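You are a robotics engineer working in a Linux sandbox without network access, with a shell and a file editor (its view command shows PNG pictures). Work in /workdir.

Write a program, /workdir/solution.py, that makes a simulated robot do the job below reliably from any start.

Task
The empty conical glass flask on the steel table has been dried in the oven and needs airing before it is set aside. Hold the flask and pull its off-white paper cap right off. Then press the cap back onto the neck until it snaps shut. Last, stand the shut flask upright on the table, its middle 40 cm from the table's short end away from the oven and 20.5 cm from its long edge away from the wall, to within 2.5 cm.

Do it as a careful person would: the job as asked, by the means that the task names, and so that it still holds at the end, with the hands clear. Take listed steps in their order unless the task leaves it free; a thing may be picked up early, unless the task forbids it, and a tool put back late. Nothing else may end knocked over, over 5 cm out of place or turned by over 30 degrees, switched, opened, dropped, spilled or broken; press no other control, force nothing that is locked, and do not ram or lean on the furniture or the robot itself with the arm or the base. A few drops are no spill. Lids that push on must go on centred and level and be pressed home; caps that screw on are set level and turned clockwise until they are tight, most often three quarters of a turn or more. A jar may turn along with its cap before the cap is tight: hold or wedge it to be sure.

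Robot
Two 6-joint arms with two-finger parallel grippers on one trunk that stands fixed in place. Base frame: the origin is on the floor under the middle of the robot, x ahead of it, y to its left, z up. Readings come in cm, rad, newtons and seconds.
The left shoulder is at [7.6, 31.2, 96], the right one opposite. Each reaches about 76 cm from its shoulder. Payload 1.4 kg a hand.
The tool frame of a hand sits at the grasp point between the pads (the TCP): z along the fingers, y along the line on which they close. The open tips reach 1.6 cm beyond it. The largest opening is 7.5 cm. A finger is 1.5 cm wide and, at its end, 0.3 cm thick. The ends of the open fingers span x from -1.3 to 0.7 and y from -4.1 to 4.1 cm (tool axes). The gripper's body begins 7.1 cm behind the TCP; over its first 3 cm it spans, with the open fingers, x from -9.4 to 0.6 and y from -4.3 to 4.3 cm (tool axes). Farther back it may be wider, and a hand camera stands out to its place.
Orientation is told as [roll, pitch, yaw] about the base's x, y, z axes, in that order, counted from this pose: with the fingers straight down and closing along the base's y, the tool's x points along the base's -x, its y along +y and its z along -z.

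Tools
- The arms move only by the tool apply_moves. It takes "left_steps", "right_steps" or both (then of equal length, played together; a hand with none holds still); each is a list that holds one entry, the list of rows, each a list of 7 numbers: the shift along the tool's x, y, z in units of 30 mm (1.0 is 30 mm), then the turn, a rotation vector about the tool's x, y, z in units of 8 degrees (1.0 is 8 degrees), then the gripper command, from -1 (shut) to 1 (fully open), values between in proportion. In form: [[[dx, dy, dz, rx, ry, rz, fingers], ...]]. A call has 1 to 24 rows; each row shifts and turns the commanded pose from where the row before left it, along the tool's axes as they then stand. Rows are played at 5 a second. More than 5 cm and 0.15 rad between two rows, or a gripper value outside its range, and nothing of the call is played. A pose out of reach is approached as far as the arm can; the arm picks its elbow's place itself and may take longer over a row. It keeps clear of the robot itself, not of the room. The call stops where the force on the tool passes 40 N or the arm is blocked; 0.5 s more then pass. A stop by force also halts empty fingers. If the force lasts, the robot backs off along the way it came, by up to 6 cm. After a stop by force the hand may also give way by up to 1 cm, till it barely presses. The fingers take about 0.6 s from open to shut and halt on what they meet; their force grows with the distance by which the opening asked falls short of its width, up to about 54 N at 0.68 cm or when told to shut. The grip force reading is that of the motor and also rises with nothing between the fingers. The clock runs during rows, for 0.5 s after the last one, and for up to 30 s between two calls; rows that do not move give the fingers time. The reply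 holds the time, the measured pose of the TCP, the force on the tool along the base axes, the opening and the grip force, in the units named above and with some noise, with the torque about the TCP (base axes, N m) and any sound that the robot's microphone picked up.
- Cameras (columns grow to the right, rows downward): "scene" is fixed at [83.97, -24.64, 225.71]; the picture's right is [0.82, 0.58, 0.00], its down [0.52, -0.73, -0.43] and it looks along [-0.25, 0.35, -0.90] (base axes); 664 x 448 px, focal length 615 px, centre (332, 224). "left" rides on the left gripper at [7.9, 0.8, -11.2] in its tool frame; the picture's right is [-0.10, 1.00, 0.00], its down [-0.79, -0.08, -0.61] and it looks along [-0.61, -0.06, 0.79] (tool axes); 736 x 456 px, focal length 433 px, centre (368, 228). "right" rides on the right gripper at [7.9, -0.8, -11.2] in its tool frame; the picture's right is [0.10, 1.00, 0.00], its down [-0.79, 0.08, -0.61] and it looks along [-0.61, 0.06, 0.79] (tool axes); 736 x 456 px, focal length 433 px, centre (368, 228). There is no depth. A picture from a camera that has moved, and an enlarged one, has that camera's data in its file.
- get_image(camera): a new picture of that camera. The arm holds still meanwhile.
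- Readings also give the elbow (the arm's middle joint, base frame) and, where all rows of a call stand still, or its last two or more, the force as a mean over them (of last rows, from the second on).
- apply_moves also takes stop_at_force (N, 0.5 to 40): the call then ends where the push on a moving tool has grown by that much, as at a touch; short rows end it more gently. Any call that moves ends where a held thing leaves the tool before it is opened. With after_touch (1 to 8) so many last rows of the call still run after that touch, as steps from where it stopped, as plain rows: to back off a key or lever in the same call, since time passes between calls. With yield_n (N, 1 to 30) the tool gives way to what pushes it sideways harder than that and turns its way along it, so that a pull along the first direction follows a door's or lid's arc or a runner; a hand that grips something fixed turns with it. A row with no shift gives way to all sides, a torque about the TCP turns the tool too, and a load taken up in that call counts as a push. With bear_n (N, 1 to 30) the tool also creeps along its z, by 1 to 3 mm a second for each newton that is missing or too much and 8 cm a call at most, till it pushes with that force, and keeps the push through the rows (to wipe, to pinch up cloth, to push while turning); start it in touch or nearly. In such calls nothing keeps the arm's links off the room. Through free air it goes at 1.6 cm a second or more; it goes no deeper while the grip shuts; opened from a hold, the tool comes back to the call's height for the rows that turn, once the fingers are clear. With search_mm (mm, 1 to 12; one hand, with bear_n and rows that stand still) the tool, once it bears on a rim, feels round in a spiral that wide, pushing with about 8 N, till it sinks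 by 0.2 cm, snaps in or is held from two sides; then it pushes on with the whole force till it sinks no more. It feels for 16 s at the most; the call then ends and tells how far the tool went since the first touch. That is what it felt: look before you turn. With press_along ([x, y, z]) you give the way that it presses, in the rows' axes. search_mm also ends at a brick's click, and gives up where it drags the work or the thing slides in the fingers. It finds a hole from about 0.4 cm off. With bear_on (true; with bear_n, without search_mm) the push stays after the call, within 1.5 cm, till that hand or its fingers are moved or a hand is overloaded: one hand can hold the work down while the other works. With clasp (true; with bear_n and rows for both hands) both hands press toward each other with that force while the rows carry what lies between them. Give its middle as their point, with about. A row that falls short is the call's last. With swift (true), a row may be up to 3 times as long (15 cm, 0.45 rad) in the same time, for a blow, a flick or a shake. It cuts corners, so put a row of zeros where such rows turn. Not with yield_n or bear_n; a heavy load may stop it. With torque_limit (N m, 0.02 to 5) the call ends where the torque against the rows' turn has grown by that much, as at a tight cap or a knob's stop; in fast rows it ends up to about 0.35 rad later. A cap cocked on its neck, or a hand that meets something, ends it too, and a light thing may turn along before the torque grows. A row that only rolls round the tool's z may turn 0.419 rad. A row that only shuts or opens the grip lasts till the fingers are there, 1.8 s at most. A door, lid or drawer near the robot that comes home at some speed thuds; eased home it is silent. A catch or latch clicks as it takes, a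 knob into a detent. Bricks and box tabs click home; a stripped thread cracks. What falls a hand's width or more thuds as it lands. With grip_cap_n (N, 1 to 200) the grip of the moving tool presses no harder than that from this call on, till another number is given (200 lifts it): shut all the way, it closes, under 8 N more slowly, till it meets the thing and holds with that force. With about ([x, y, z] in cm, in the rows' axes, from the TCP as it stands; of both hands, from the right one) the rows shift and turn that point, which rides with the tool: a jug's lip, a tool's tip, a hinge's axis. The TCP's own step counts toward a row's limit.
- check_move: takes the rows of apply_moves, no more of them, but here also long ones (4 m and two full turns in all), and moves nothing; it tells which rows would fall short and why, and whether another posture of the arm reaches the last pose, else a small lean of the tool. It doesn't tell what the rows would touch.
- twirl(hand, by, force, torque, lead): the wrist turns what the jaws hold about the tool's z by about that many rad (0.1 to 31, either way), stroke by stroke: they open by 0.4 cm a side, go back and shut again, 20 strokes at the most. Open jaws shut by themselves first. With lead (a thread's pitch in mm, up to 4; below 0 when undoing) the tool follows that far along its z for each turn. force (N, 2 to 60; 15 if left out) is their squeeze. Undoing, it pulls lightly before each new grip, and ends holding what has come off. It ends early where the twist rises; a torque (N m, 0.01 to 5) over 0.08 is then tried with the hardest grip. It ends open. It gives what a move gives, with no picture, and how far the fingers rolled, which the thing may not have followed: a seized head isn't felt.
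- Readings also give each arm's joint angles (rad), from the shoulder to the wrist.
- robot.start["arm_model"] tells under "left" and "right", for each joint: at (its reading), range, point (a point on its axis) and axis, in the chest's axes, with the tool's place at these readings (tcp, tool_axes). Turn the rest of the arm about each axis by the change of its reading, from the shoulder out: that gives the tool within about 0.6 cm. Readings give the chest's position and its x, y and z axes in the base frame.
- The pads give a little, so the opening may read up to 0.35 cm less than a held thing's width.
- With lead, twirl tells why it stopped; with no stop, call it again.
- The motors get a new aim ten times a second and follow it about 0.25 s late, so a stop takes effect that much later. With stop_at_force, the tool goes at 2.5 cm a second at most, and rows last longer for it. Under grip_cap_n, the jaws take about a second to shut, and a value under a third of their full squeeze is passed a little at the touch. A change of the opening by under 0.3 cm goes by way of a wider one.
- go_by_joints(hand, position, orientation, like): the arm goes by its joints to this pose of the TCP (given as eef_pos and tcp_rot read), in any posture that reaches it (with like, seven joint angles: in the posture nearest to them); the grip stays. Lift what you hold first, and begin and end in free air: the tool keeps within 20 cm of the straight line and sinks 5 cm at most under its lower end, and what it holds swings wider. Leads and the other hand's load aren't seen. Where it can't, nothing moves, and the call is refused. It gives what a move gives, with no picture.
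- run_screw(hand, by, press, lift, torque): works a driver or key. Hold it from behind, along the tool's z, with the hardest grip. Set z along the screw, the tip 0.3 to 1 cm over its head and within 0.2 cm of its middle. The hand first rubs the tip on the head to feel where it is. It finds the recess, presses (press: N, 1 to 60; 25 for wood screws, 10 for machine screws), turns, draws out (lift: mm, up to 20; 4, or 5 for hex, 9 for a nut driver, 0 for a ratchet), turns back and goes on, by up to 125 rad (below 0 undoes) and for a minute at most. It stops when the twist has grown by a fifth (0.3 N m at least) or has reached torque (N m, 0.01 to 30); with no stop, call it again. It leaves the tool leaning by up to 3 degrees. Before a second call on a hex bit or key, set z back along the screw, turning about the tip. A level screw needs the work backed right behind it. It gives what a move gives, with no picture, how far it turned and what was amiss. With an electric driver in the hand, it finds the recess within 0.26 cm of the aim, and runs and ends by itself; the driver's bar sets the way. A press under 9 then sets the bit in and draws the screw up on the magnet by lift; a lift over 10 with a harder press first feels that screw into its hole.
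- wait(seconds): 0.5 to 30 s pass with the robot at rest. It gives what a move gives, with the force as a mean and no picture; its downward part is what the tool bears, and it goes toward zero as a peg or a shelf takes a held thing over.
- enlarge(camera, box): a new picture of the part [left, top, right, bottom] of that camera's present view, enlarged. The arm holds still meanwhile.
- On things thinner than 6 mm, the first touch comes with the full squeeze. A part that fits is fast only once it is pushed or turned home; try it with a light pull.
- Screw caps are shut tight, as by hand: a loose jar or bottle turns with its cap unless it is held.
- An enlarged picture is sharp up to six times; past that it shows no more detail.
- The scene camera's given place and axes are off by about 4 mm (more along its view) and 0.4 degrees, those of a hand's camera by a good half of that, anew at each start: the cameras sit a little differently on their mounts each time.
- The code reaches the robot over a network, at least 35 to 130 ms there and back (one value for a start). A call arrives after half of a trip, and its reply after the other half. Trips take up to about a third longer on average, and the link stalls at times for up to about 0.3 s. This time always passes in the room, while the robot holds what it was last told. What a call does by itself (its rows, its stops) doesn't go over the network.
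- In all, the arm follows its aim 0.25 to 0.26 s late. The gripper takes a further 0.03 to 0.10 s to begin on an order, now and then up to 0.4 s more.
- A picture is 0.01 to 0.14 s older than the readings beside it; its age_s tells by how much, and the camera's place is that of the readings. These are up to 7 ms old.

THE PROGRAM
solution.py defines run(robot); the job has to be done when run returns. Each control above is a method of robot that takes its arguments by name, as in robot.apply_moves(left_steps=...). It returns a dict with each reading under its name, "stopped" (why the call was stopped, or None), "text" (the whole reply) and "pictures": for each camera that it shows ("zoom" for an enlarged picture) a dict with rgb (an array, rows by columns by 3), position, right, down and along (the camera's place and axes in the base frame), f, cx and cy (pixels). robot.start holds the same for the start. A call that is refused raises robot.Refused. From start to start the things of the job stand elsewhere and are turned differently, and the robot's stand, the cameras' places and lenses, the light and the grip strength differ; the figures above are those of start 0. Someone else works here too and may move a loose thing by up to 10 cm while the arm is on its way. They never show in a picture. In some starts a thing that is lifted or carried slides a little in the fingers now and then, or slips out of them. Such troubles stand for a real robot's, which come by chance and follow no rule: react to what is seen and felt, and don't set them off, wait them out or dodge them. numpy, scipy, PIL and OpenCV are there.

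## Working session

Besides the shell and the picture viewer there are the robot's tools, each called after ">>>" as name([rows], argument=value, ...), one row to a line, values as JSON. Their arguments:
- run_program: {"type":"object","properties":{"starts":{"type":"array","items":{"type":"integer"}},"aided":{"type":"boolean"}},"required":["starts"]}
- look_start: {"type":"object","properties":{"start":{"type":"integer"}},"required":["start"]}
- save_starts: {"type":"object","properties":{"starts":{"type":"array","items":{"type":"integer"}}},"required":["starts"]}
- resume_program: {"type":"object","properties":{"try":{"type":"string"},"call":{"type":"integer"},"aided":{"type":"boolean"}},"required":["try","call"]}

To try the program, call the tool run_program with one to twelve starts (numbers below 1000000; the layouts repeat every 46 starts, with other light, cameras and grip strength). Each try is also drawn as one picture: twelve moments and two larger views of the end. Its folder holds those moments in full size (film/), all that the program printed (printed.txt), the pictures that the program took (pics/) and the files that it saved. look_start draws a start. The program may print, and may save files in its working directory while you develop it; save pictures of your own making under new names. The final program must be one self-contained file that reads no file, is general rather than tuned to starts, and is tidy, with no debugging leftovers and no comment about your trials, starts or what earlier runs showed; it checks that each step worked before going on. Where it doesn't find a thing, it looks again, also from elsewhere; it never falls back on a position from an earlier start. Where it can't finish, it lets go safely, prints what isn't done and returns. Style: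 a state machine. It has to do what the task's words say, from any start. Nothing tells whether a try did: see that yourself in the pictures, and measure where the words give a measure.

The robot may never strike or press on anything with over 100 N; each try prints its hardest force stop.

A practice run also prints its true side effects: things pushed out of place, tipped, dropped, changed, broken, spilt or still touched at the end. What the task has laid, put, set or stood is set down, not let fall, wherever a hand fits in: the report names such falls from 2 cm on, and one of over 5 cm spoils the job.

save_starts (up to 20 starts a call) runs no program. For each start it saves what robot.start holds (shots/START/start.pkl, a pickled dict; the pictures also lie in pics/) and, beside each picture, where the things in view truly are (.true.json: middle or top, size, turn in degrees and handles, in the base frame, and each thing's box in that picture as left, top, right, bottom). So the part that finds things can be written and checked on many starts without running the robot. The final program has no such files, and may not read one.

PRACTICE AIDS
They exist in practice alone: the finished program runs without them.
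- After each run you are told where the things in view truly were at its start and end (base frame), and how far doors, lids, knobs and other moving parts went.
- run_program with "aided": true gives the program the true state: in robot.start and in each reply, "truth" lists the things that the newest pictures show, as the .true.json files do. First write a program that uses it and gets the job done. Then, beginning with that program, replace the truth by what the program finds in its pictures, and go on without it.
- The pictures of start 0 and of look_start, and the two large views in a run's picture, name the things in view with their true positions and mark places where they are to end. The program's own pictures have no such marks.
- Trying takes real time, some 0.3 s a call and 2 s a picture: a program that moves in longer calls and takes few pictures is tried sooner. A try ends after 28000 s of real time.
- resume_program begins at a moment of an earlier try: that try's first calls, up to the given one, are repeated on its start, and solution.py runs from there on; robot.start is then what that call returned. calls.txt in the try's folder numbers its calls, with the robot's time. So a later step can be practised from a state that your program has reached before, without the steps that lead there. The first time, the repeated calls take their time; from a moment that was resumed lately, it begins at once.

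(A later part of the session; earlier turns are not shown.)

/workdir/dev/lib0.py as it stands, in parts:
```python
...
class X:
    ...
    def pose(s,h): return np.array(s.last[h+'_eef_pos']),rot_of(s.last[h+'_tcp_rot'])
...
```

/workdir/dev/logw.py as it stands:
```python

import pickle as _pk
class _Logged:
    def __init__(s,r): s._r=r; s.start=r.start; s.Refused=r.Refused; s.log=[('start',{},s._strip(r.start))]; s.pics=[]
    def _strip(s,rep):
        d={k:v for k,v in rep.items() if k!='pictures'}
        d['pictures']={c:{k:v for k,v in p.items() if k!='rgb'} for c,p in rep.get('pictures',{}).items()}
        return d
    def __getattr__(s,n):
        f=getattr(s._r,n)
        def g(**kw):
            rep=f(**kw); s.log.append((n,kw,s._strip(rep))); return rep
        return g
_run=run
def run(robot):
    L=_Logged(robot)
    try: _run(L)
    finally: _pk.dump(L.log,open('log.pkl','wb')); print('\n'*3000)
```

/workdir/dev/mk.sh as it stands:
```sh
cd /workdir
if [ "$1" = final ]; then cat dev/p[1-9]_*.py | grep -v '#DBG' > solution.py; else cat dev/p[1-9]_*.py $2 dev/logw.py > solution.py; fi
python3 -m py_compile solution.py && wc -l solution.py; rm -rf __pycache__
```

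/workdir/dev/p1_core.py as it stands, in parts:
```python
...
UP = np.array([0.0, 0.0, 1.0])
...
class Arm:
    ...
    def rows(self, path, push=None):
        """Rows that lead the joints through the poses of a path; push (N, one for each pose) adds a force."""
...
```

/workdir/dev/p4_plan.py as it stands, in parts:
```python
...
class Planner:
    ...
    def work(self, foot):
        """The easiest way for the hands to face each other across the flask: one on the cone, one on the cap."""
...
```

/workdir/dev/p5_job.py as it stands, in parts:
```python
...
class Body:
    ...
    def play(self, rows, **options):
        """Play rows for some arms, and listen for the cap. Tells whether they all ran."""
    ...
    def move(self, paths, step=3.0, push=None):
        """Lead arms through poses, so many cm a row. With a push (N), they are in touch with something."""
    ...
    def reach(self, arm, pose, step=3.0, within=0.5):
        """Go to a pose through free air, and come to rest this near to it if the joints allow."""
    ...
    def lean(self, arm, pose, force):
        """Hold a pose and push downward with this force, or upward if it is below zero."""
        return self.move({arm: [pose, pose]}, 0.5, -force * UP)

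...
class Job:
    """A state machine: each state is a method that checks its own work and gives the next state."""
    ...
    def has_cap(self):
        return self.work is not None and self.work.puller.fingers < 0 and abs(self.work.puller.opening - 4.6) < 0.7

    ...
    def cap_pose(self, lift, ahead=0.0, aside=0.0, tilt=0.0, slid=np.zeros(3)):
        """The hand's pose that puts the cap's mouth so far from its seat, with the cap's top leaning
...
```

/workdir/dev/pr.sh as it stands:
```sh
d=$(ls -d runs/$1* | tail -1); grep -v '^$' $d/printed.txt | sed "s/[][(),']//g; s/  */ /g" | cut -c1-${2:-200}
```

```bash
cd /workdir; sh dev/pr.sh 015_start37 130 | head -60; echo; sh dev/pr.sh 015_start41 130
```

```text
STATE unfold
STATE survey
flask 53.55 2.37 90. 23.94 18.77
STATE decide
work 2.186771429202052 left -88. 88. 20.05 53.55 2.37 90. 
STATE hold_flask
 look left 0 band -2.48 2.03 -1.15 fit 0.52 -0.96 -0.21 roll 1.6 ev 0.48
Trouble in hold_flask: the flask is not where it was seen
STATE recover
STATE survey
flask 53.55 2.37 90. 23.94 18.77
STATE decide
work 2.187695374509458 left -88. 88. 20.05 53.55 2.37 90. 
STATE hold_flask
 look left 0 band -1.6 0.68 -1.25 fit 0.81 -1.41 -0.07 roll 0.3 ev 0.79
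 look left 1 band 0.91 -0.88 0.68 fit -0.13 0.51 -0.14 roll -0.5 ev 0.62
 look left 2 band 0.31 0.23 0.07 fit 0. 0. 0. roll -0.5 ev 0.00
 took left 5.78 53.85 1.42 89.32 -0.46304396595438063
STATE grip_cap
 look right 0 band 0.11 -0.19 0.16 fit 0.02 -0.11 0.05 roll -2.2 ev 0.51
 look right 1 band -0.26 -0.85 -0.6 fit 0.09 0.48 0.16 roll -2.8 ev 0.65
 look right 2 band 0.12 0.09 0.03 fit 0. 0. 0. roll -2.8 ev 0.00
 ! 43.4 None pop 
 cap 4.48 53.62 1.75 89.79 -2.786400643406593 -0. -0.06 0.08 0.31 0.62 1.45 -0.28 0.36 -0.25
 band in hand 1.45 0.03 0.78
STATE pull_cap
STATE enter_cap
 slid -0.02 -0. 0.06
 hover true -2.4 0. 5.4 27 0 read -2.54 0.03 5.41 53.6 1.6 97.1
 slid true -1.9 0. 4.1 28 0 read -1.79 -0.1 3.82 53.6 1.7 97.1
 level true -0.4 0. 4. 2 0 read -0.1 0.01 3.67 53.7 1.8 97.1
STATE lift_again
STATE enter_cap
 slid 0.01 -0. -0.08
 hover true -2.6 -0.5 5.2 27 0 read -2.62 -0.35 5.31 53.7 1.8 97.1
 slid true -2.2 -0.3 3.3 27 0 read -1.8 -0.36 2.94 53.8 1.9 97.1
 level true -0.6 -0.2 4. 3 0 read -0.16 -0.22 3.55 53.8 1.9 97.1
STATE lift_again
STATE enter_cap
 slid -0.06 -0. 0.05
 hover true -2.4 0.2 5.4 28 0 read -2.28 0.27 5.33 53.8 1.8 97.1
 slid true -1.9 0.2 4.3 29 0 read -1.64 0.34 3.89 53.8 1.9 97.1
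 level true -0.8 0.4 4. 1 0 read -0.44 0.58 3.59 53.8 2.0 97.1
STATE lift_again
STATE enter_cap
 slid -0.15 -0. 0.08
 hover true -2.7 -0.1 5.3 28 0 read -2.55 0.04 5.21 53.8 1.9 97.1
 slid true -2.2 -0.3 3.3 28 0 read -1.82 -0.04 2.9 53.8 2.0 97.1
 level true -0.6 0. 4. 3 0 read -0.19 0.04 3.51 53.8 2.0 97.1
STATE lift_again
STATE enter_cap
 slid -0.17 0. 0.07
 hover true -3. -0.8 5.4 27 0 read -2.61 -0.86 5.17 53.8 1.9 97.1
 slid true -2.5 -0.3 3.3 27 0 read -1.92 -0.45 2.84 53.8 1.9 97.1
 level true -1.1 -0.3 4. 2 0 read -0.6 -0.42 3.39 53.8 1.9 97.1
STATE lift_again
STATE enter_cap
 slid -0.21 0. 0. 
 hover true -2.1 0.5 5.8 29 0 read -2.03 0.74 5.55 53.8 1.9 97.1
 slid true -1.6 0.4 4.5 28 0 read -1.31 0.77 3.99 53.8 2.0 97.1

STATE unfold
STATE survey
flask 65.23 1.51 90. 40.41 12.38
STATE decide
work 270.84985210489214 right 72. -72. 14.9 57.25 6. 90. 
STATE pick_up
 look left 0 band 0.04 -2.31 1.72 fit 0.44 -0.31 0. roll 2.3 ev 0.63
 look left 1 band -1.02 0.57 -0.22 fit 0.26 -0.14 0.1 roll 0.9 ev 0.58
 look left 2 band -0.04 0.28 -0.01 fit 0. 0. 0. roll 0.9 ev 0.00
 took left 5.7 64.96 -0.43 91.63 0.934340749077391
STATE carry_over
 carry 0.6254143111590206 56.98 4.06 91.63 -25.7 -25.1 20.05 0
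 ! 28.4 stopped in row 8 left hand: the held thing left the tool; the commanded pose is now the measured one None 
Trouble in carry_over: the flask slipped
STATE recover
STATE survey
flask 62.78 2.71 90. 39.2 9.94
STATE decide
work 18.025669537044124 right 72. -80. 20.05 57.25 6. 90. 
STATE pick_up
 look left 0 band 0.2 -2.32 1.66 fit 0.27 -0.2 -0.01 roll 2.2 ev 0.64
 look left 1 band -0.69 0.32 -0.1 fit 0.45 -0.2 0.25 roll 1.0 ev 0.60
 look left 2 band -0.66 0.59 -0.37 fit 0. 0. 0. roll 1.0 ev 0.00
 took left 5.65 62.72 0.69 91.62 0.9741833861493894
STATE carry_over
 carry 0.5048558823902217 57.19 3.98 91.62 -25.68 -25.1 20.05 0
 carried 5.65 56.51 4.36 100.33 0.48 0.37 1.75 -0.2 1.62 0. -0. -0.01 -0.01 -0.03 -0. 0. 
STATE set_down
 down 0.0 -0.06 -0.04 -0.1 2.6
 down 1.5 -0.04 0.01 -0.1 2.5
 down 3.0 -0.04 0.04 -0.27 3.5
STATE let_go
STATE survey
flask 57.19 6.13 90. 35.78 4.35
STATE decide
work 3.9029401258012535 left -88. 84. 20.05 57.25 6. 90. 
STATE hold_flask
 look left 0 band 0.45 -2.75 0.66 fit -0.34 0.61 -0.02 roll 3.2 ev 0.82
 look left 1 band -0.36 -0.46 -0.37 fit 0.04 0.6 -0.21 roll 3.6 ev 0.68
 look left 2 band -0.28 -0.38 0.2 fit 0. 0. 0. roll 3.6 ev 0.00
 took left 6.06 56.7 3.94 90.19 3.634937942485553
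STATE grip_cap
 look right 0 band -0.44 -0.82 1.2 fit 0.29 0.48 0.06 roll -0.8 ev 0.55
 look right 1 band -0.21 -1.36 -0.44 fit 0.11 0.62 0.23 roll -1.0 ev 0.61
 look right 2 band -0.34 -0.53 -0.34 fit 0. 0. 0. roll -1.0 ev 0.00
 cap 4.51 56.59 4.82 90.79 -0.9899711004696558 0.08 0.15 0.17 0.36 0.75 1.2 -0.21 0.47 -0.18
 band in hand 1.95 0.12 0.42
STATE pull_cap
 ! 103.8 None pop 
STATE enter_cap
 slid -0.14 0. 0.31
 hover true -2.2 -0.1 5.4 27 0 read -2.72 0. 5.37 57.3 4.9 97.1
 slid true -1.6 -0.1 4.1 28 0 read -1.89 -0.21 3.69 57.3 5.0 97.1
 level true -0.2 0. 4. 3 0 read 0.02 -0.28 3.74 57.3 5.0 97.1
STATE lift_again
STATE enter_cap
 slid -0.15 -0. 0.23
 hover true -2.2 -0.6 5.1 27 0 read -2.71 -0.44 5.1 57.3 5.0 97.1
 slid true -2.1 -0.5 3.7 28 0 read -2.23 -0.49 3.34 57.4 5.2 97.1
 level true -0.7 -0.2 4. 3 0 read -0.39 -0.36 3.73 57.4 5.2 97.1
STATE lift_again
STATE enter_cap
 slid -0.15 0. 0.36
 hover true -2.2 -0.1 5.3 27 0 read -2.64 0.25 5.27 57.4 5.2 97.1
 slid true -1.6 -0.1 4. 28 0 read -1.87 0. 3.7 57.4 5.2 97.1
 level true -0.2 0. 4. 3 0 read 0.11 -0.12 3.76 57.4 5.2 97.1
STATE lift_again
STATE enter_cap
 slid -0.11 -0. 0.27
 hover true -2.4 -0.3 5.2 27 0 read -2.77 -0.07 5.14 57.4 5.2 97.1
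 slid true -1.8 -0.4 3.8 27 0 read -2.03 -0.26 3.5 57.4 5.2 97.1
 level true -0.3 -0.1 4. 3 0 read -0.02 -0.17 3.76 57.4 5.2 97.1
STATE lift_again
STATE enter_cap
 slid -0.19 0. 0.31
 hover true -2.4 -1.2 5.2 27 0 read -2.77 -1.04 5.11 57.4 5.2 97.1
 slid true -2.2 -0.6 3.7 27 0 read -2.32 -0.68 3.34 57.4 5.2 97.1
 level true -1. -0.6 4. 3 0 read -0.66 -0.75 3.78 57.4 5.2 97.1
STATE lift_again
STATE enter_cap
 slid -0.12 -0. 0.29
 hover true -1.9 0.3 5.8 29 0 read -2.48 0.72 5.64 57.4 5.2 97.1
 slid true -1.8 0.6 5.7 30 0 read -2.16 0.77 5.24 57.4 5.2 97.1
 level true -1.4 0.4 4.4 2 0 read -1.05 0.6 4.06 57.4 5.3 97.1
STATE lift_again
STATE enter_cap
 slid -0.1 0. 0.29
 hover true -2.6 -0.5 5. 27 0 read -2.89 -0.27 4.97 57.4 5.2 97.1
 slid true -2.1 -0.5 3.7 27 0 read -2.27 -0.36 3.33 57.4 5.3 97.1
 level true -0.7 -0.2 4. 3 0 read -0.37 -0.25 3.74 57.4 5.3 97.1
STATE lift_again
STATE enter_cap
 slid -0.15 0. 0.37
 hover true -2.3 -0.2 5.2 27 0 read -2.66 0.08 5.19 57.4 5.3 97.1
 slid true -1.7 -0.3 3.7 28 0 read -1.94 -0.16 3.4 57.4 5.3 97.1
 level true 0. 0. 1.8 1 0 read 0.26 -0.11 1.77 57.4 5.2 97.1
STATE press_cap
 ! 233.0 None snap 
 snap 2 true 0. 0. 0.1 2 0 read 0.16 0.03 0.08 57.3 5.0 97.1
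STATE release_cap
STATE let_go
STATE survey
flask 56.94 6.25 90. 35.65 4.1 
STATE decide
STATE pick_up
 look left 0 band 0.25 -2.29 1.6 fit -0.06 0.08 0.03 roll 1.4 ev 0.67
 look left 1 band -0.53 0.13 -0.17 fit 0.09 -0.02 0.07 roll 0.8 ev 0.68
 look left 2 band -0.16 0.04 0.04 fit 0. 0. 0. roll 0.8 ev 0.00
 took left 5.34 56.58 4.17 91.59 0.8169759158860503
STATE carry_over
 carry 3.080654875950939 72.98 -0.16 91.59 -25. -22.63 14.9 0
 carried 5.34 72.5 0.15 100.3 0.43 1.15 0.49 0.21 1.61 -0.01 -0. -0.01 0.01 -0.04 -0. -0. 
STATE set_down
 down 0.0 -0.06 -0.18 0.43 2.5
 down 1.5 0.18 -0.2 0.19 0.9
 down 3.0 0.01 -0.13 0.15 2.6
STATE let_go
STATE survey
flask 73.2 1.75 90. 40.18 20.35
STATE decide
STATE report
Done: the flask is aired shut and 0.2 cm from its place.
```

```bash
cd /workdir; cat > dev/x1.py <<'E'

VAR={
 'A':dict(t=.35,way=[(5.3,-.8,0,1,0),(3.6,-.8,2,1,6),(3.1,.9,2,1,12),(2.5,.5,1.8,0,14)]),
 'B':dict(t=.35,way=[(5.2,-1.,0,1,0),(4.5,-.8,0,1,4),(3.7,.6,0,1,10),(3.1,.7,1.5,1,4),(2.5,.4,1.5,0,14)]),
 'C':dict(t=.48,way=[(5.4,-1.,0,1,0),(4.6,-.9,0,1,4),(3.9,.6,0,1,10),(3.1,.7,1.5,1,4),(2.5,.4,1.5,0,16)]),
}
def truth(self):
    T = {t["name"]: t for t in self.body.robot.get_image(camera=self.work.puller.side)["truth"]}
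    F, C = T.get("conical flask"), T.get("paper cover")
    return (np.array(C["centre"]) - F["centre"] - [0, 0, 5.6]).round(1).tolist()+[C['tilt'],F['tilt']] if F and C else None
def attempt(self,v,ahead,aside):
    arm=self.work.puller; V=VAR[v]; W=np.array(V['way'])
    P=lambda w:self.cap_pose(w[0],ahead,w[1]+aside,V['t']*w[3])
    self.body.reach(arm,P(W[0]),.8,.15)
    seq=[a+(b-a)*(k+1)/b[4] for a,b in zip(W,W[1:]) for k in range(int(b[4]))]; n=int(W[-1,4]); out=[]
    for part in (seq[:-n],seq[-n:]):
        self.body.play({arm:arm.rows([P(w) for w in part],[-w[2]*UP for w in part])})
        if not out: out=[truth(self),(arm.pose[0]-P(part[-1])[0]).round(1)]
    lift=arm.pose[0][2]-self.seat[0][2]
    return lift<3.2,out+[round(lift,1)]
def home(self):
    arm=self.work.puller
    for f in (1.5,3,5,8):
        self.body.lean(arm,self.cap_pose(-.2),f)
        if self.body.cap_shut: break
    else: print('NOSNAP'); return
    self.body.lean(arm,arm.pose,0.); self.seat=(arm.pose[0],self.seat[1])
    for f in (1.5,3,5,8):
        if not self.body.cap_shut: break
        self.body.lean(arm,self.cap_pose(.4),-f)
def harness(self):
    arm=self.work.puller; up=lambda:self.body.move({arm:[self.cap_pose(5.8)]},.7,0*UP)
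    for ahead,aside in ((0,0),(.35,0),(-.35,0),(0,-.4),(0,.4)):
        for v in VAR:
            if not self.has_cap(): print('LOST'); return None
            ok,o=attempt(self,v,ahead,aside); print('RES',v,ahead,aside,'ok' if ok else 'FAIL',o)
            for k in range(4):
                if ok: break
                up(); ok,o=attempt(self,'B',(-.15,.2,-.45,.5)[k],.2); print('   reset',ok,o)
            if ok: home(self)
            up()
Job.enter_cap=harness
E
sh dev/mk.sh dev dev/x1.py
```

```text
1042 solution.py
```

>>> run_program(starts=[37,40,11,0], aided=true)

```text
start 37: the program ran to its end; ended at 1291 s after 700 calls; force stops 0; side effects: clean flask is still touched; clean flask/cap is still touched; picture: runs/016_start37/film.png
truly, at the start (base frame, cm): conical flask middle [53.7, 1.6, 97.1], turned 107.0 degrees; prep table top top [90.0, 12.4, 90.0], turned 0.0 degrees; sample box lid middle [65.0, 24.1, 94.1], turned -180.0 degrees; sample box middle [65.0, 24.1, 92.3], turned -180.0 degrees; paper cover middle [53.7, 1.6, 102.7], turned 107.0 degrees; petri dish middle [40.0, 0.0, 90.7], turned -180.0 degrees; oven flex middle [88.3, 42.7, 104.2]
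truly, at the end (base frame, cm): conical flask middle [53.2, 1.8, 97.1], turned 103.0 degrees; prep table top top [90.0, 12.4, 90.0], turned 0.0 degrees; paper cover middle [52.5, 2.6, 108.6], turned 114.0 degrees; petri dish middle [40.0, 0.0, 90.7], turned -180.0 degrees; sample box lid middle [65.0, 24.1, 94.1], turned -180.0 degrees; sample box middle [65.0, 24.1, 92.3], turned -180.0 degrees

start 40: the program ran to its end; ended at 501 s after 263 calls; force stops 0; side effects: clean flask is still touched; clean flask/cap is still touched; picture: runs/016_start40/film.png
truly, at the start (base frame, cm): conical flask middle [56.4, -0.1, 97.1], turned 94.0 degrees; prep table top top [77.4, -25.0, 90.0], turned -90.0 degrees; petri dish middle [65.0, 25.0, 90.7], turned 90.0 degrees; paper cover middle [56.4, -0.1, 102.7], turned 94.0 degrees; lab oven heat dial middle [57.4, -68.0, 97.2], turned to -0.0 degrees (shut 0.0, open 270.0)
truly, at the end (base frame, cm): conical flask middle [52.3, 2.4, 97.1], turned 94.0 degrees; prep table top top [77.4, -25.0, 90.0], turned -90.0 degrees; paper cover middle [51.4, 2.0, 108.9], turned 76.0 degrees; petri dish middle [65.0, 25.0, 90.7], turned 90.0 degrees; sample box lid middle [86.5, 0.0, 94.1], turned 90.0 degrees; sample box middle [86.5, 0.0, 92.3], turned 90.0 degrees
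truly, parts that move: lab oven heat dial turns from 0 (shut) to 270 (open) degrees: -0 at the start, -0 to -0 on the way, -0 at the end; lab oven door turns from 0 (shut) to 110 (open) degrees: 0 at the start, 0 to 0 on the way, 0 at the end

start 11: the program ran to its end; ended at 402 s after 225 calls; force stops 0; side effects: clean flask is still touched; clean flask/cap is still touched; picture: runs/016_start11/film.png
truly, at the start (base frame, cm): conical flask middle [54.5, -2.6, 97.1], turned -131.0 degrees; prep table top top [90.0, 12.4, 90.0], turned 0.0 degrees; sample box lid middle [65.0, 19.3, 94.1], turned -180.0 degrees; sample box middle [65.0, 19.3, 92.3], turned -180.0 degrees; petri dish middle [40.0, 0.0, 90.7], turned -180.0 degrees; paper cover middle [54.5, -2.6, 102.7], turned -131.0 degrees; oven flex middle [88.3, 42.7, 104.2]
truly, at the end (base frame, cm): conical flask middle [54.5, -2.8, 97.1], turned -130.0 degrees; prep table top top [90.0, 12.4, 90.0], turned 0.0 degrees; paper cover middle [54.5, -2.8, 108.0], turned -134.0 degrees; petri dish middle [40.0, 0.0, 90.7], turned -180.0 degrees; sample box lid middle [65.0, 19.3, 94.1], turned -180.0 degrees; sample box middle [65.0, 19.3, 92.3], turned -180.0 degrees

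start 0: the program ran to its end; ended at 1755 s after 928 calls; force stops 0; side effects: clean flask is still touched; clean flask/cap is still touched; picture: runs/016_start0/film.png
truly, at the start (base frame, cm): conical flask middle [54.8, 10.3, 97.1], turned -19.0 degrees; prep table top top [90.0, 22.4, 90.0], turned 0.0 degrees; petri dish middle [40.0, 10.0, 90.7], turned -180.0 degrees
truly, at the end (base frame, cm): conical flask middle [54.4, 10.8, 97.1], turned -16.0 degrees; prep table top top [90.0, 22.4, 90.0], turned 0.0 degrees; paper cover middle [52.6, 10.9, 108.8], turned -17.0 degrees; petri dish middle [40.0, 10.0, 90.7], turned -180.0 degrees; sample box lid middle [65.0, 30.7, 94.1], turned -180.0 degrees; sample box middle [65.0, 30.7, 92.3], turned -180.0 degrees
```

```bash
cd /workdir; r=$(ls runs | tail -1 | cut -c1-3); for d in runs/${r}_*; do echo $d; sh dev/pr.sh ${d#runs/} 130 | grep -E 'RES|reset|NOSNAP|LOST|Trouble|work|cap 4'; done
```

```text
runs/016_start0
work 2.286853723491104 left -84. 88. 20.05 54.46 10.61 90. 
 cap 4.54 53.02 9.64 92.24 0.035794134325896294 -0.03 -0.05 0.06 0.46 0.72 1.2 -0.18 0.5 -0.14
RES A 0 0 ok -0.9 0.1 3.7 19 0 array-0.7 -0.1 0.6 np.float641.1
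RES B 0 0 FAIL -1.2 0.3 4.3 21 0 array-0.8 0. 1. np.float643.8
 reset True -0.9 0.1 3.4 19 0 array-0.6 0. 0.3 np.float641.5
RES C 0 0 FAIL -1.5 -0.1 4.7 28 0 array-1. -0. 1.6 np.float643.7
 reset True -0.9 0.1 3.4 20 0 array-0.8 0.2 0.3 np.float641.7
RES A 0.35 0 FAIL -1.3 0.3 4.6 20 0 array-1.2 -0.1 1.3 np.float643.6
 reset True -0.8 0.1 3.5 20 0 array-0.6 0.2 0.3 np.float641.7
RES B 0.35 0 FAIL -1.2 0.4 4.7 21 0 array-1. 0.1 1.5 np.float643.8
 reset False -1.1 0.2 3.6 20 0 array-0.8 0.1 0.5 np.float643.7
 reset False -1.1 0.4 4.7 21 0 array-1.1 0.2 1.5 np.float643.7
 reset False -1.2 0.1 3.7 20 0 array-0.9 0.4 0.5 np.float643.8
 reset False -1.2 0.5 4.9 21 0 array-1.1 0.1 1.6 np.float643.8
RES C 0.35 0 FAIL -1.5 0.0 4.9 29 0 array-1.1 -0.1 1.8 np.float643.8
 reset False -1.6 -0.2 4.5 20 0 array-1.5 0.2 1.3 np.float643.8
 reset False -1.3 0.1 4.7 20 0 array-1.2 0.2 1.4 np.float643.7
 reset True -0.9 0.1 3.4 21 0 array-0.6 0.5 0.3 np.float642.2
RES A -0.35 0 FAIL -1.3 0.0 3.6 19 0 array-1. 0.1 0.4 np.float643.7
 reset True -0.8 0.1 3.4 19 0 array-0.6 -0.1 0.2 np.float641.4
RES B -0.35 0 ok -0.8 0.0 3.4 20 0 array-0.5 -0. 0.2 np.float641.4
RES C -0.35 0 FAIL -1.7 -0.3 4.6 28 0 array-1. 0.1 1.4 np.float643.7
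 reset True -0.9 0.0 3.4 20 0 array-0.5 0.2 0.3 np.float641.4
RES A 0 -0.4 FAIL -1.5 0.0 4.6 20 0 array-1.1 -0.1 1.2 np.float643.7
 reset False -1.4 0.1 4.6 20 0 array-1.3 0.2 1.3 np.float643.6
 reset False -1.3 0.3 4.8 20 0 array-1.2 0.1 1.4 np.float643.6
 reset True -0.9 0.1 3.4 20 0 array-0.5 0.4 0.2 np.float641.3
RES B 0 -0.4 FAIL -1.5 0.0 4.6 20 0 array-0.9 -0.1 1.5 np.float643.7
 reset False -1.4 0.0 4.6 21 0 array-1.4 0.2 1.4 np.float643.7
 reset False -1.3 0.2 4.7 20 0 array-1.3 0.1 1.4 np.float643.6
Trouble in harness: the right hand did not get to its place
RES A 0 0 FAIL -1.4 0.2 4.6 20 0 array-1.3 0. 1.3 np.float643.7
 reset False -1.4 0.1 4.7 20 0 array-1.3 0.1 1.4 np.float643.7
 reset False -1.3 0.3 4.8 20 0 array-1.2 0.1 1.5 np.float643.7
 reset False -1.6 -0.2 4.5 19 0 array-1.4 0.2 1.2 np.float643.7
 reset False -1.2 0.5 4.8 20 0 array-1.2 -0. 1.6 np.float643.7
RES B 0 0 FAIL -1.5 0.1 4.7 20 0 array-1.3 0. 1.4 np.float643.6
 reset False -1.5 -0.1 4.5 19 0 array-1.5 0.1 1.3 np.float643.7
 reset False -1.3 0.3 4.7 20 0 array-1.3 0.1 1.5 np.float643.7
 reset False -2.1 -0.4 4.4 18 0 array-1.8 0.3 1.1 np.float643.7
 reset False -1.3 0.3 4.7 20 0 array-1.2 0.1 1.4 np.float643.7
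RES C 0 0 FAIL -2.0 -0.5 3.9 26 0 array-1.2 0.1 0.9 np.float643.8
 reset False -2.1 -0.4 4.4 18 0 array-1.7 0.1 1.1 np.float643.7
 reset False -1.6 -0.1 4.6 19 0 array-1.3 0. 1.4 np.float643.7
 reset False -2.0 -0.4 4.4 19 0 array-1.6 0.2 1.1 np.float643.7
 reset False -1.3 0.3 4.7 20 0 array-1.1 0. 1.6 np.float643.8
RES A 0.35 0 FAIL -1.4 0.1 4.6 20 0 array-1.3 -0. 1.3 np.float643.7
 reset False -1.9 -0.4 4.4 19 0 array-1.7 0. 1.1 np.float643.7
 reset False -1.4 0.0 4.6 19 0 array-1.3 0.1 1.4 np.float643.7
 reset False -1.8 -0.4 4.4 19 0 array-1.4 0.3 1.2 np.float643.7
Trouble in harness: the right hand did not get to its place
RES A 0 0 FAIL -1.3 0.2 4.7 20 0 array-1.5 0.1 1.4 np.float643.7
 reset False -1.4 0.1 4.6 19 0 array-1.5 0.1 1.4 np.float643.7
 reset False -1.3 0.3 4.7 20 0 array-1.4 0. 1.5 np.float643.7
 reset False -1.5 -0.2 4.5 19 0 array-1.6 0.2 1.3 np.float643.7
 reset False -1.2 0.4 4.8 20 0 array-1.3 0.1 1.6 np.float643.7
RES B 0 0 FAIL -1.5 0.1 4.6 20 0 array-1.3 0.1 1.4 np.float643.7
 reset False -1.6 -0.1 4.6 19 0 array-1.6 0.2 1.3 np.float643.7
 reset False -1.3 0.3 4.8 20 0 array-1.4 0.2 1.5 np.float643.7
 reset False -1.9 -0.4 4.4 19 0 array-1.8 0.1 1.1 np.float643.7
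 reset False -1.2 0.4 4.8 19 0 array-1.2 0.1 1.6 np.float643.7
RES C 0 0 FAIL -1.5 -0.2 4.7 27 0 array-1.1 -0.1 1.6 np.float643.7
 reset False -1.6 -0.2 4.5 19 0 array-1.6 0. 1.1 np.float643.6
 reset False -1.4 0.1 4.7 20 0 array-1.4 0. 1.4 np.float643.7
 reset False -1.5 -0.2 3.8 19 0 array-1.6 0.3 0.6 np.float643.7
 reset False -1.2 0.3 4.8 19 0 array-1.3 0.1 1.6 np.float643.7
RES A 0.35 0 FAIL -1.4 0.2 4.7 20 0 array-1.4 0.1 1.4 np.float643.7
 reset False -1.6 -0.2 4.6 19 0 array-1.6 0.2 1.3 np.float643.7
 reset False -1.3 0.2 4.8 20 0 array-1.4 0.2 1.5 np.float643.7
 reset False -1.6 -0.2 3.8 18 0 array-1.5 0.3 0.7 np.float643.7
 reset False -1.2 0.4 4.8 20 0 array-1.3 0. 1.6 np.float643.7
RES B 0.35 0 FAIL -1.3 0.2 4.8 20 0 array-1.2 0.1 1.5 np.float643.6
 reset False -1.5 -0.1 4.6 19 0 array-1.5 0.2 1.3 np.float643.7
 reset False -1.4 0.2 4.7 20 0 array-1.4 0.1 1.5 np.float643.7
 reset False -1.9 -0.4 4.4 18 0 array-1.7 0.2 1.2 np.float643.7
 reset False -1.2 0.3 4.8 20 0 array-1.2 0.1 1.6 np.float643.7
Trouble in harness: the right hand did not get to its place
RES A 0 0 FAIL -1.5 -0.1 4.7 19 0 array-1.5 0.2 1.4 np.float643.7
 reset False -1.3 0.3 4.8 20 0 array-1.2 0.5 1.6 np.float643.7
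 reset False -1.2 0.4 4.8 20 0 array-1.1 0.2 1.6 np.float643.7
 reset False -1.0 0.1 3.7 19 0 array-0.7 0.4 0.6 np.float643.8
Trouble in harness: the right hand did not get to its place
RES A 0 0 FAIL -1.2 0.1 4.8 20 0 array-1.1 0.1 1.5 np.float643.7
 reset True -0.9 0.2 3.5 20 0 array-0.7 0.3 0.4 np.float642.4
RES B 0 0 FAIL -1.2 0.2 4.8 20 0 array-0.9 0.1 1.5 np.float643.7
 reset False -1.1 0.3 4.8 20 0 array-1.1 0.3 1.5 np.float643.7
 reset False -1.1 0.4 4.8 20 0 array-1. 0.1 1.5 np.float643.6
 reset False -1.3 0.1 4.7 20 0 array-1. 0.3 1.4 np.float643.7
Trouble in harness: the right hand did not get to its place
RES A 0 0 FAIL -1.3 0.1 4.7 20 0 array-1.3 0. 1.4 np.float643.6
 reset False -1.5 0.0 4.7 19 0 array-1.3 0.2 1.4 np.float643.7
 reset False -1.2 0.3 4.8 20 0 array-1.1 0.2 1.5 np.float643.6
 reset False -1.5 0.0 4.7 20 0 array-1.2 0.4 1.4 np.float643.7
 reset False -1.2 0.4 4.8 19 0 array-1.1 0. 1.6 np.float643.7
RES B 0 0 FAIL -1.3 0.2 4.8 20 0 array-1. 0.3 1.5 np.float643.6
 reset False -1.4 0.1 4.8 20 0 array-1.2 0.3 1.5 np.float643.7
Trouble in harness: the right hand did not get to its place
RES A 0 0 FAIL -1.5 0.0 4.7 19 0 array-1.3 0.1 1.4 np.float643.7
 reset False -1.3 0.2 4.8 20 0 array-1.1 0.4 1.6 np.float643.7
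 reset False -1.1 0.4 4.8 20 0 array-1. 0.2 1.6 np.float643.7
 reset False -1.3 0.1 4.8 20 0 array-1.1 0.5 1.5 np.float643.7
Trouble in harness: the right hand did not get to its place
RES A 0 0 FAIL -1.4 0.0 4.7 19 0 array-1.1 0. 1.4 np.float643.7
 reset False -1.2 0.3 4.9 20 0 array-1. 0.3 1.6 np.float643.7
Trouble in harness: the right hand did not get to its place
RES A 0 0 FAIL -1.4 0.0 4.8 20 0 array-1.2 -0. 1.5 np.float643.7
 reset False -1.2 0.2 4.9 20 0 array-0.9 0.2 1.6 np.float643.7
 reset False -1.2 0.3 4.9 20 0 array-1. 0.1 1.6 np.float643.7
 reset False -1.3 0.0 4.7 20 0 array-1. 0.3 1.5 np.float643.7
Trouble in harness: the right hand did not get to its place
RES A 0 0 FAIL -1.4 0.0 4.8 20 0 array-1.2 0. 1.5 np.float643.7
 reset False -1.1 0.3 4.9 20 0 array-0.9 0.4 1.6 np.float643.8
Trouble in harness: the right hand did not get to its place
RES A 0 0 FAIL -1.4 0.0 4.8 19 0 array-1.2 -0.1 1.5 np.float643.8
Trouble in harness: the right hand did not get to its place
RES A 0 0 FAIL -1.3 0.1 4.9 20 0 array-1.1 0.1 1.6 np.float643.7
Trouble in harness: the right hand did not get to its place
runs/016_start11
work 2.380407071521136 right 92. -84. 20.05 53.6 -2.47 90. 
 cap 4.61 54.03 -2.22 90.41 -1.3455438200505323 0.09 -0.12 0.35 0.33 0.62 1.43 -0.31 0.44 -0.14
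RES A 0 0 ok -0.9 -0.2 3.6 19 0 array-0.6 -0.1 0.4 np.float641.4
RES B 0 0 ok -0.8 -0.2 3.6 19 0 array-0.5 -0.1 0.5 np.float641.5
RES C 0 0 ok -1.3 -0.3 4.8 29 0 array-0.7 -0.1 1.6 np.float641.9
RES A 0.35 0 ok -1.3 -0.4 4.5 20 0 array-1.1 -0. 1.3 np.float642.2
RES B 0.35 0 ok -0.9 -0.3 4.0 20 0 array-0.7 -0. 0.9 np.float642.0
RES C 0.35 0 FAIL -1.3 -0.3 4.9 28 0 array-0.7 -0.1 1.7 np.float643.8
 reset True -0.9 -0.2 3.5 20 0 array-0.6 -0.3 0.4 np.float642.0
RES A -0.35 0 FAIL -1.3 -0.1 3.6 19 0 array-1.1 -0.3 0.5 np.float643.8
 reset True -0.8 -0.1 3.5 19 0 array-0.7 -0.1 0.4 np.float641.9
RES B -0.35 0 ok -0.9 -0.2 3.6 20 0 array-0.5 -0.2 0.4 np.float641.9
RES C -0.35 0 ok -1.2 -0.1 3.4 27 0 array-0.4 -0.3 0.5 np.float642.0
RES A 0 -0.4 FAIL -1.9 -0.1 4.4 20 0 array-1.2 -0.1 1.2 np.float643.8
 reset True -0.8 -0.1 3.5 19 0 array-0.6 -0.3 0.4 np.float641.9
RES B 0 -0.4 FAIL -1.4 -0.3 4.6 20 0 array-0.6 -0.2 1.3 np.float643.8
 reset True -0.8 -0.1 3.5 18 0 array-0.6 -0.2 0.5 np.float641.9
RES C 0 -0.4 FAIL -1.7 -0.1 4.7 27 0 array-0.7 -0.2 1.7 np.float643.8
 reset True -0.8 -0.1 3.5 19 0 array-0.6 -0.2 0.4 np.float641.7
RES A 0 0.4 ok -0.8 -0.3 3.5 19 0 array-0.9 -0.2 0.4 np.float642.5
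RES B 0 0.4 ok -0.8 -0.2 3.4 18 0 array-0.7 0. 0.4 np.float642.0
RES C 0 0.4 FAIL -1.1 -0.3 4.7 28 0 array-0.7 -0.1 1.7 np.float643.8
 reset True -0.9 -0.1 3.5 19 0 array-0.6 -0.1 0.4 np.float642.0
runs/016_start37
work 2.186771429202052 left -88. 88. 20.05 53.55 2.37 90. 
Trouble in hold_flask: the flask is not where it was seen
work 2.1873694543172615 left -88. 88. 20.05 53.55 2.37 90. 
Trouble in hold_flask: the flask is not where it was seen
work 2.1866184358792973 left -88. 88. 20.05 53.54 2.37 90. 
 cap 4.5 53.44 1.66 89.82 -2.6859476318296847 -0.11 -0.04 0.04 0.31 0.62 1.45 -0.27 0.36 -0.26
RES A 0 0 FAIL -1.6 0.2 3.9 20 0 array-1.2 0.1 0.8 np.float643.8
 reset True -0.9 -0.1 3.4 20 0 array-0.5 -0. 0.4 np.float641.6
RES B 0 0 FAIL -1.2 0.1 4.0 21 0 array-0.7 -0. 0.9 np.float643.8
 reset True -0.8 0.0 3.4 20 0 array-0.5 -0. 0.4 np.float641.5
RES C 0 0 FAIL -1.6 0.4 4.3 29 0 array-0.7 0.1 1.3 np.float643.5
 reset False -1.2 0.5 3.8 21 0 array-0.7 0.2 0.6 np.float643.5
 reset False -1.1 0.7 4.4 22 0 array-0.7 0.1 1.1 np.float643.6
 reset True -0.9 0.2 3.5 21 0 array-0.5 0.3 0.3 np.float642.8
NOSNAP
Trouble in harness: the right hand did not get to its place
Trouble in harness: the right hand did not get to its place
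Trouble in harness: the right hand did not get to its place
Trouble in harness: the right hand did not get to its place
Trouble in harness: the right hand did not get to its place
RES A 0 0 FAIL -1.3 0.5 4.4 20 1 array-1.2 0. 0.9 np.float643.5
 reset False -0.8 0.8 4.6 21 0 array-0.7 0.3 1.2 np.float643.6
 reset False -0.9 1.0 4.6 21 0 array-0.8 0.2 1.1 np.float643.5
 reset False -1.0 0.5 4.6 21 0 array-0.8 0.3 1.1 np.float643.5
 reset False -0.9 1.0 4.6 20 0 array-1. 0.1 1.1 np.float643.5
RES B 0 0 FAIL -1.1 0.8 4.6 21 0 array-0.9 0.4 1.1 np.float643.5
 reset False -1.3 0.6 4.5 20 0 array-1.2 0.3 1. np.float643.4
 reset False -1.0 1.0 4.6 21 0 array-0.9 0.3 1.1 np.float643.5
 reset False -1.1 0.6 4.6 21 0 array-0.9 0.3 1.1 np.float643.5
 reset False -0.9 1.0 4.6 20 0 array-0.9 0.2 1.1 np.float643.5
RES C 0 0 FAIL -1.3 0.5 4.7 29 0 array-0.9 0.2 1.5 np.float643.5
 reset False -1.2 0.7 4.5 20 0 array-1.2 0.5 1. np.float643.5
 reset False -1.0 0.9 4.5 21 0 array-1. 0.2 1.1 np.float643.5
 reset False -1.1 0.5 4.5 21 0 array-1. 0.4 1.1 np.float643.5
 reset False -0.9 1.0 4.5 20 0 array-1. 0.2 1.1 np.float643.5
RES A 0.35 0 FAIL -1.3 0.6 4.4 19 0 array-1.3 0.1 0.9 np.float643.5
 reset False -1.2 0.7 4.5 21 0 array-1. 0.3 1. np.float643.5
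 reset False -0.9 1.0 4.6 22 0 array-0.8 0.3 1.1 np.float643.5
 reset False -1.0 0.4 4.6 21 0 array-0.8 0.3 1.1 np.float643.5
 reset False -0.9 1.0 4.6 20 0 array-0.9 0.2 1.1 np.float643.4
RES B 0.35 0 FAIL -1.1 0.8 4.5 21 0 array-1. 0.2 1. np.float643.5
 reset False -1.1 0.8 4.5 21 0 array-1. 0.5 1.1 np.float643.5
 reset False -1.1 0.9 4.5 21 0 array-1. 0.3 1. np.float643.4
 reset False -1.0 0.4 4.5 21 0 array-0.8 0.4 1. np.float643.5
 reset False -0.9 0.9 4.5 20 0 array-0.9 0.2 1. np.float643.4
RES C 0.35 0 FAIL -1.2 0.7 4.8 29 0 array-0.7 0.2 1.5 np.float643.4
 reset False -1.3 0.6 4.4 20 0 array-1.2 0.4 0.9 np.float643.5
 reset False -1.0 0.9 4.5 21 0 array-1. 0.4 1. np.float643.4
 reset False -1.4 0.2 4.2 19 0 array-1.1 0.2 0.7 np.float643.5
 reset False -1.0 1.0 4.5 20 0 array-0.9 0.2 1.1 np.float643.4
RES A -0.35 0 FAIL -1.4 0.2 4.1 19 0 array-1.2 0.2 0.6 np.float643.5
 reset False -1.0 0.7 4.6 21 0 array-0.7 0.4 1.1 np.float643.5
 reset False -0.9 0.9 4.6 22 0 array-0.6 0.3 1.1 np.float643.5
 reset False -1.0 0.4 4.6 21 0 array-0.7 0.4 1.1 np.float643.5
 reset False -0.9 1.0 4.5 20 0 array-0.8 0.3 1.1 np.float643.4
RES B -0.35 0 FAIL -1.6 0.3 4.2 20 0 array-1. 0.2 0.7 np.float643.5
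 reset False -1.2 0.7 4.5 21 0 array-0.8 0.4 1. np.float643.5
 reset False -1.0 0.9 4.6 21 0 array-0.7 0.3 1. np.float643.4
 reset False -1.0 0.4 4.6 21 0 array-0.6 0.3 1.1 np.float643.5
 reset False -1.0 0.9 4.5 20 0 array-0.8 0.2 1. np.float643.5
RES C -0.35 0 FAIL -1.6 0.2 4.4 28 0 array-0.8 0.3 1.1 np.float643.5
 reset False -1.4 0.7 4.4 20 0 array-1. 0.4 0.9 np.float643.4
 reset False -1.1 0.9 4.5 21 0 array-0.8 0.4 1. np.float643.4
 reset False -1.2 0.4 4.4 21 0 array-0.8 0.4 0.9 np.float643.5
 reset False -1.0 0.9 4.5 20 0 array-0.8 0.2 1. np.float643.4
RES A 0 -0.4 FAIL -1.6 0.3 4.2 20 0 array-1. 0.2 0.6 np.float643.4
 reset False -1.3 0.6 4.4 20 0 array-1. 0.4 0.9 np.float643.5
 reset False -1.2 0.7 4.5 21 0 array-0.9 0.3 1. np.float643.4
 reset False -1.0 0.5 4.5 21 0 array-0.6 0.4 1.1 np.float643.5
 reset False -1.0 1.0 4.5 20 0 array-0.9 0.3 1.1 np.float643.4
RES B 0 -0.4 FAIL -1.5 0.4 4.3 20 0 array-0.8 0.3 0.8 np.float643.5
 reset False -1.5 0.3 4.2 19 0 array-1.3 0.4 0.7 np.float643.4
 reset False -1.1 0.9 4.5 21 0 array-0.8 0.5 1.1 np.float643.5
 reset False -1.5 0.2 4.2 20 0 array-1. 0.3 0.7 np.float643.5
 reset False -1.1 0.9 4.5 20 0 array-0.8 0.3 1. np.float643.5
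RES C 0 -0.4 FAIL -1.6 0.3 4.5 29 0 array-0.5 0.2 1.2 np.float643.5
 reset False -1.4 0.6 4.4 20 0 array-1. 0.4 0.9 np.float643.5
 reset False -1.2 0.8 4.5 21 0 array-0.9 0.5 0.9 np.float643.4
 reset False -1.0 0.2 4.5 21 0 array-0.6 0.3 0.9 np.float643.5
 reset False -1.0 0.9 4.5 21 0 array-0.8 0.3 1. np.float643.4
RES A 0 0.4 FAIL -1.4 0.6 4.4 20 0 array-1.3 0.3 0.8 np.float643.4
 reset False -1.2 0.5 4.5 21 0 array-0.7 0.3 1. np.float643.5
 reset False -1.1 0.8 4.6 21 0 array-0.6 0.3 1. np.float643.4
 reset False -1.2 0.3 4.5 21 0 array-0.7 0.3 0.9 np.float643.5
 reset False -1.1 1.0 4.5 21 0 array-0.8 0.3 1. np.float643.3
RES B 0 0.4 FAIL -1.1 1.0 4.5 21 0 array-0.8 0.5 1. np.float643.4
 reset False -1.1 0.7 4.6 22 0 array-0.6 0.4 1. np.float643.5
 reset False -1.1 0.9 4.5 22 0 array-0.8 0.4 1. np.float643.5
 reset False -1.2 0.4 4.5 22 0 array-0.7 0.4 1. np.float643.5
 reset False -1.0 1.0 4.6 21 0 array-0.8 0.3 1. np.float643.4
RES C 0 0.4 FAIL -1.4 0.5 4.7 29 0 array-0.9 0.4 1.3 np.float643.5
 reset False -1.4 0.5 4.4 21 0 array-1. 0.5 0.8 np.float643.5
 reset False -1.1 0.9 4.5 21 0 array-0.7 0.4 1. np.float643.5
 reset False -1.5 0.2 4.2 20 0 array-1. 0.4 0.6 np.float643.4
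 reset False -1.1 0.9 4.5 21 0 array-0.9 0.4 1. np.float643.4
runs/016_start40
work 3.9647422727431683 left -92. 80. 20.05 52. 3. 90.
work 1.5731966302892006 right 96. -80. 20.05 52.09 3.15 90. 
 cap 4.59 52.45 2.15 89.93 5.041683098443091 0.12 -0.25 0.16 0.27 0.46 1.7 -0.43 0.45 -0.25
Trouble in harness: the left hand did not get to its place
Trouble in harness: the left hand did not get to its place
RES A 0 0 FAIL -2.1 0.1 4.5 28 0 array-1.4 -0.2 1.3 np.float644.1
 reset False -2.1 0.1 4.4 27 0 array-1.3 -0.3 1.3 np.float644.2
 reset False -1.8 -0.1 4.5 26 0 array-1.2 -0.3 1.5 np.float644.2
 reset False -2.0 0.1 4.4 27 0 array-1.1 -0.5 1.4 np.float644.2
 reset False -1.7 -0.4 4.7 26 0 array-1.1 -0.3 1.6 np.float644.2
RES B 0 0 FAIL -2.0 -0.1 4.4 26 0 array-1.3 -0.4 1.3 np.float644.2
 reset False -1.9 -0.1 4.4 25 0 array-1.2 -0.4 1.4 np.float644.2
 reset False -1.8 -0.2 4.5 25 0 array-1.2 -0.3 1.5 np.float644.2
 reset True -1.1 0.7 3.7 24 0 array-0.6 -0.1 1. np.float643.2
NOSNAP
RES C 0 0 FAIL -1.7 -0.2 4.6 31 0 array-1. -0.3 1.8 np.float644.1
Trouble in harness: the left hand did not get to its place
RES A 0 0 FAIL -1.7 -0.2 4.3 23 0 array-1.3 -0.5 1.3 np.float644.0
 reset False -1.5 -0.1 4.3 22 0 array-1. -0.4 1.3 np.float644.1
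 reset False -1.5 -0.2 4.4 22 0 array-1. -0.3 1.3 np.float644.0
 reset True -0.9 0.4 3.5 22 0 array-0.4 -0.3 0.6 np.float643.1
NOSNAP
Trouble in harness: the left hand did not get to its place
Trouble in harness: the left hand did not get to its place
Trouble in harness: the left hand did not get to its place
Trouble in harness: the left hand did not get to its place
Trouble in harness: the left hand did not get to its place
Trouble in harness: the left hand did not get to its place
Trouble in harness: the left hand did not get to its place
Trouble in harness: the left hand did not get to its place
RES A 0 0 FAIL -2.1 0.2 4.5 30 0 array-1.3 -0.5 1.2 np.float644.1
 reset False -2.0 0.2 4.5 28 0 array-1.5 -0.4 1.3 np.float644.1
 reset False -1.7 -0.1 4.6 27 0 array-1.3 -0.4 1.5 np.float644.1
 reset False -1.8 0.1 4.4 26 0 array-1.1 -0.5 1.3 np.float644.1
Trouble in harness: the left hand did not get to its place
```

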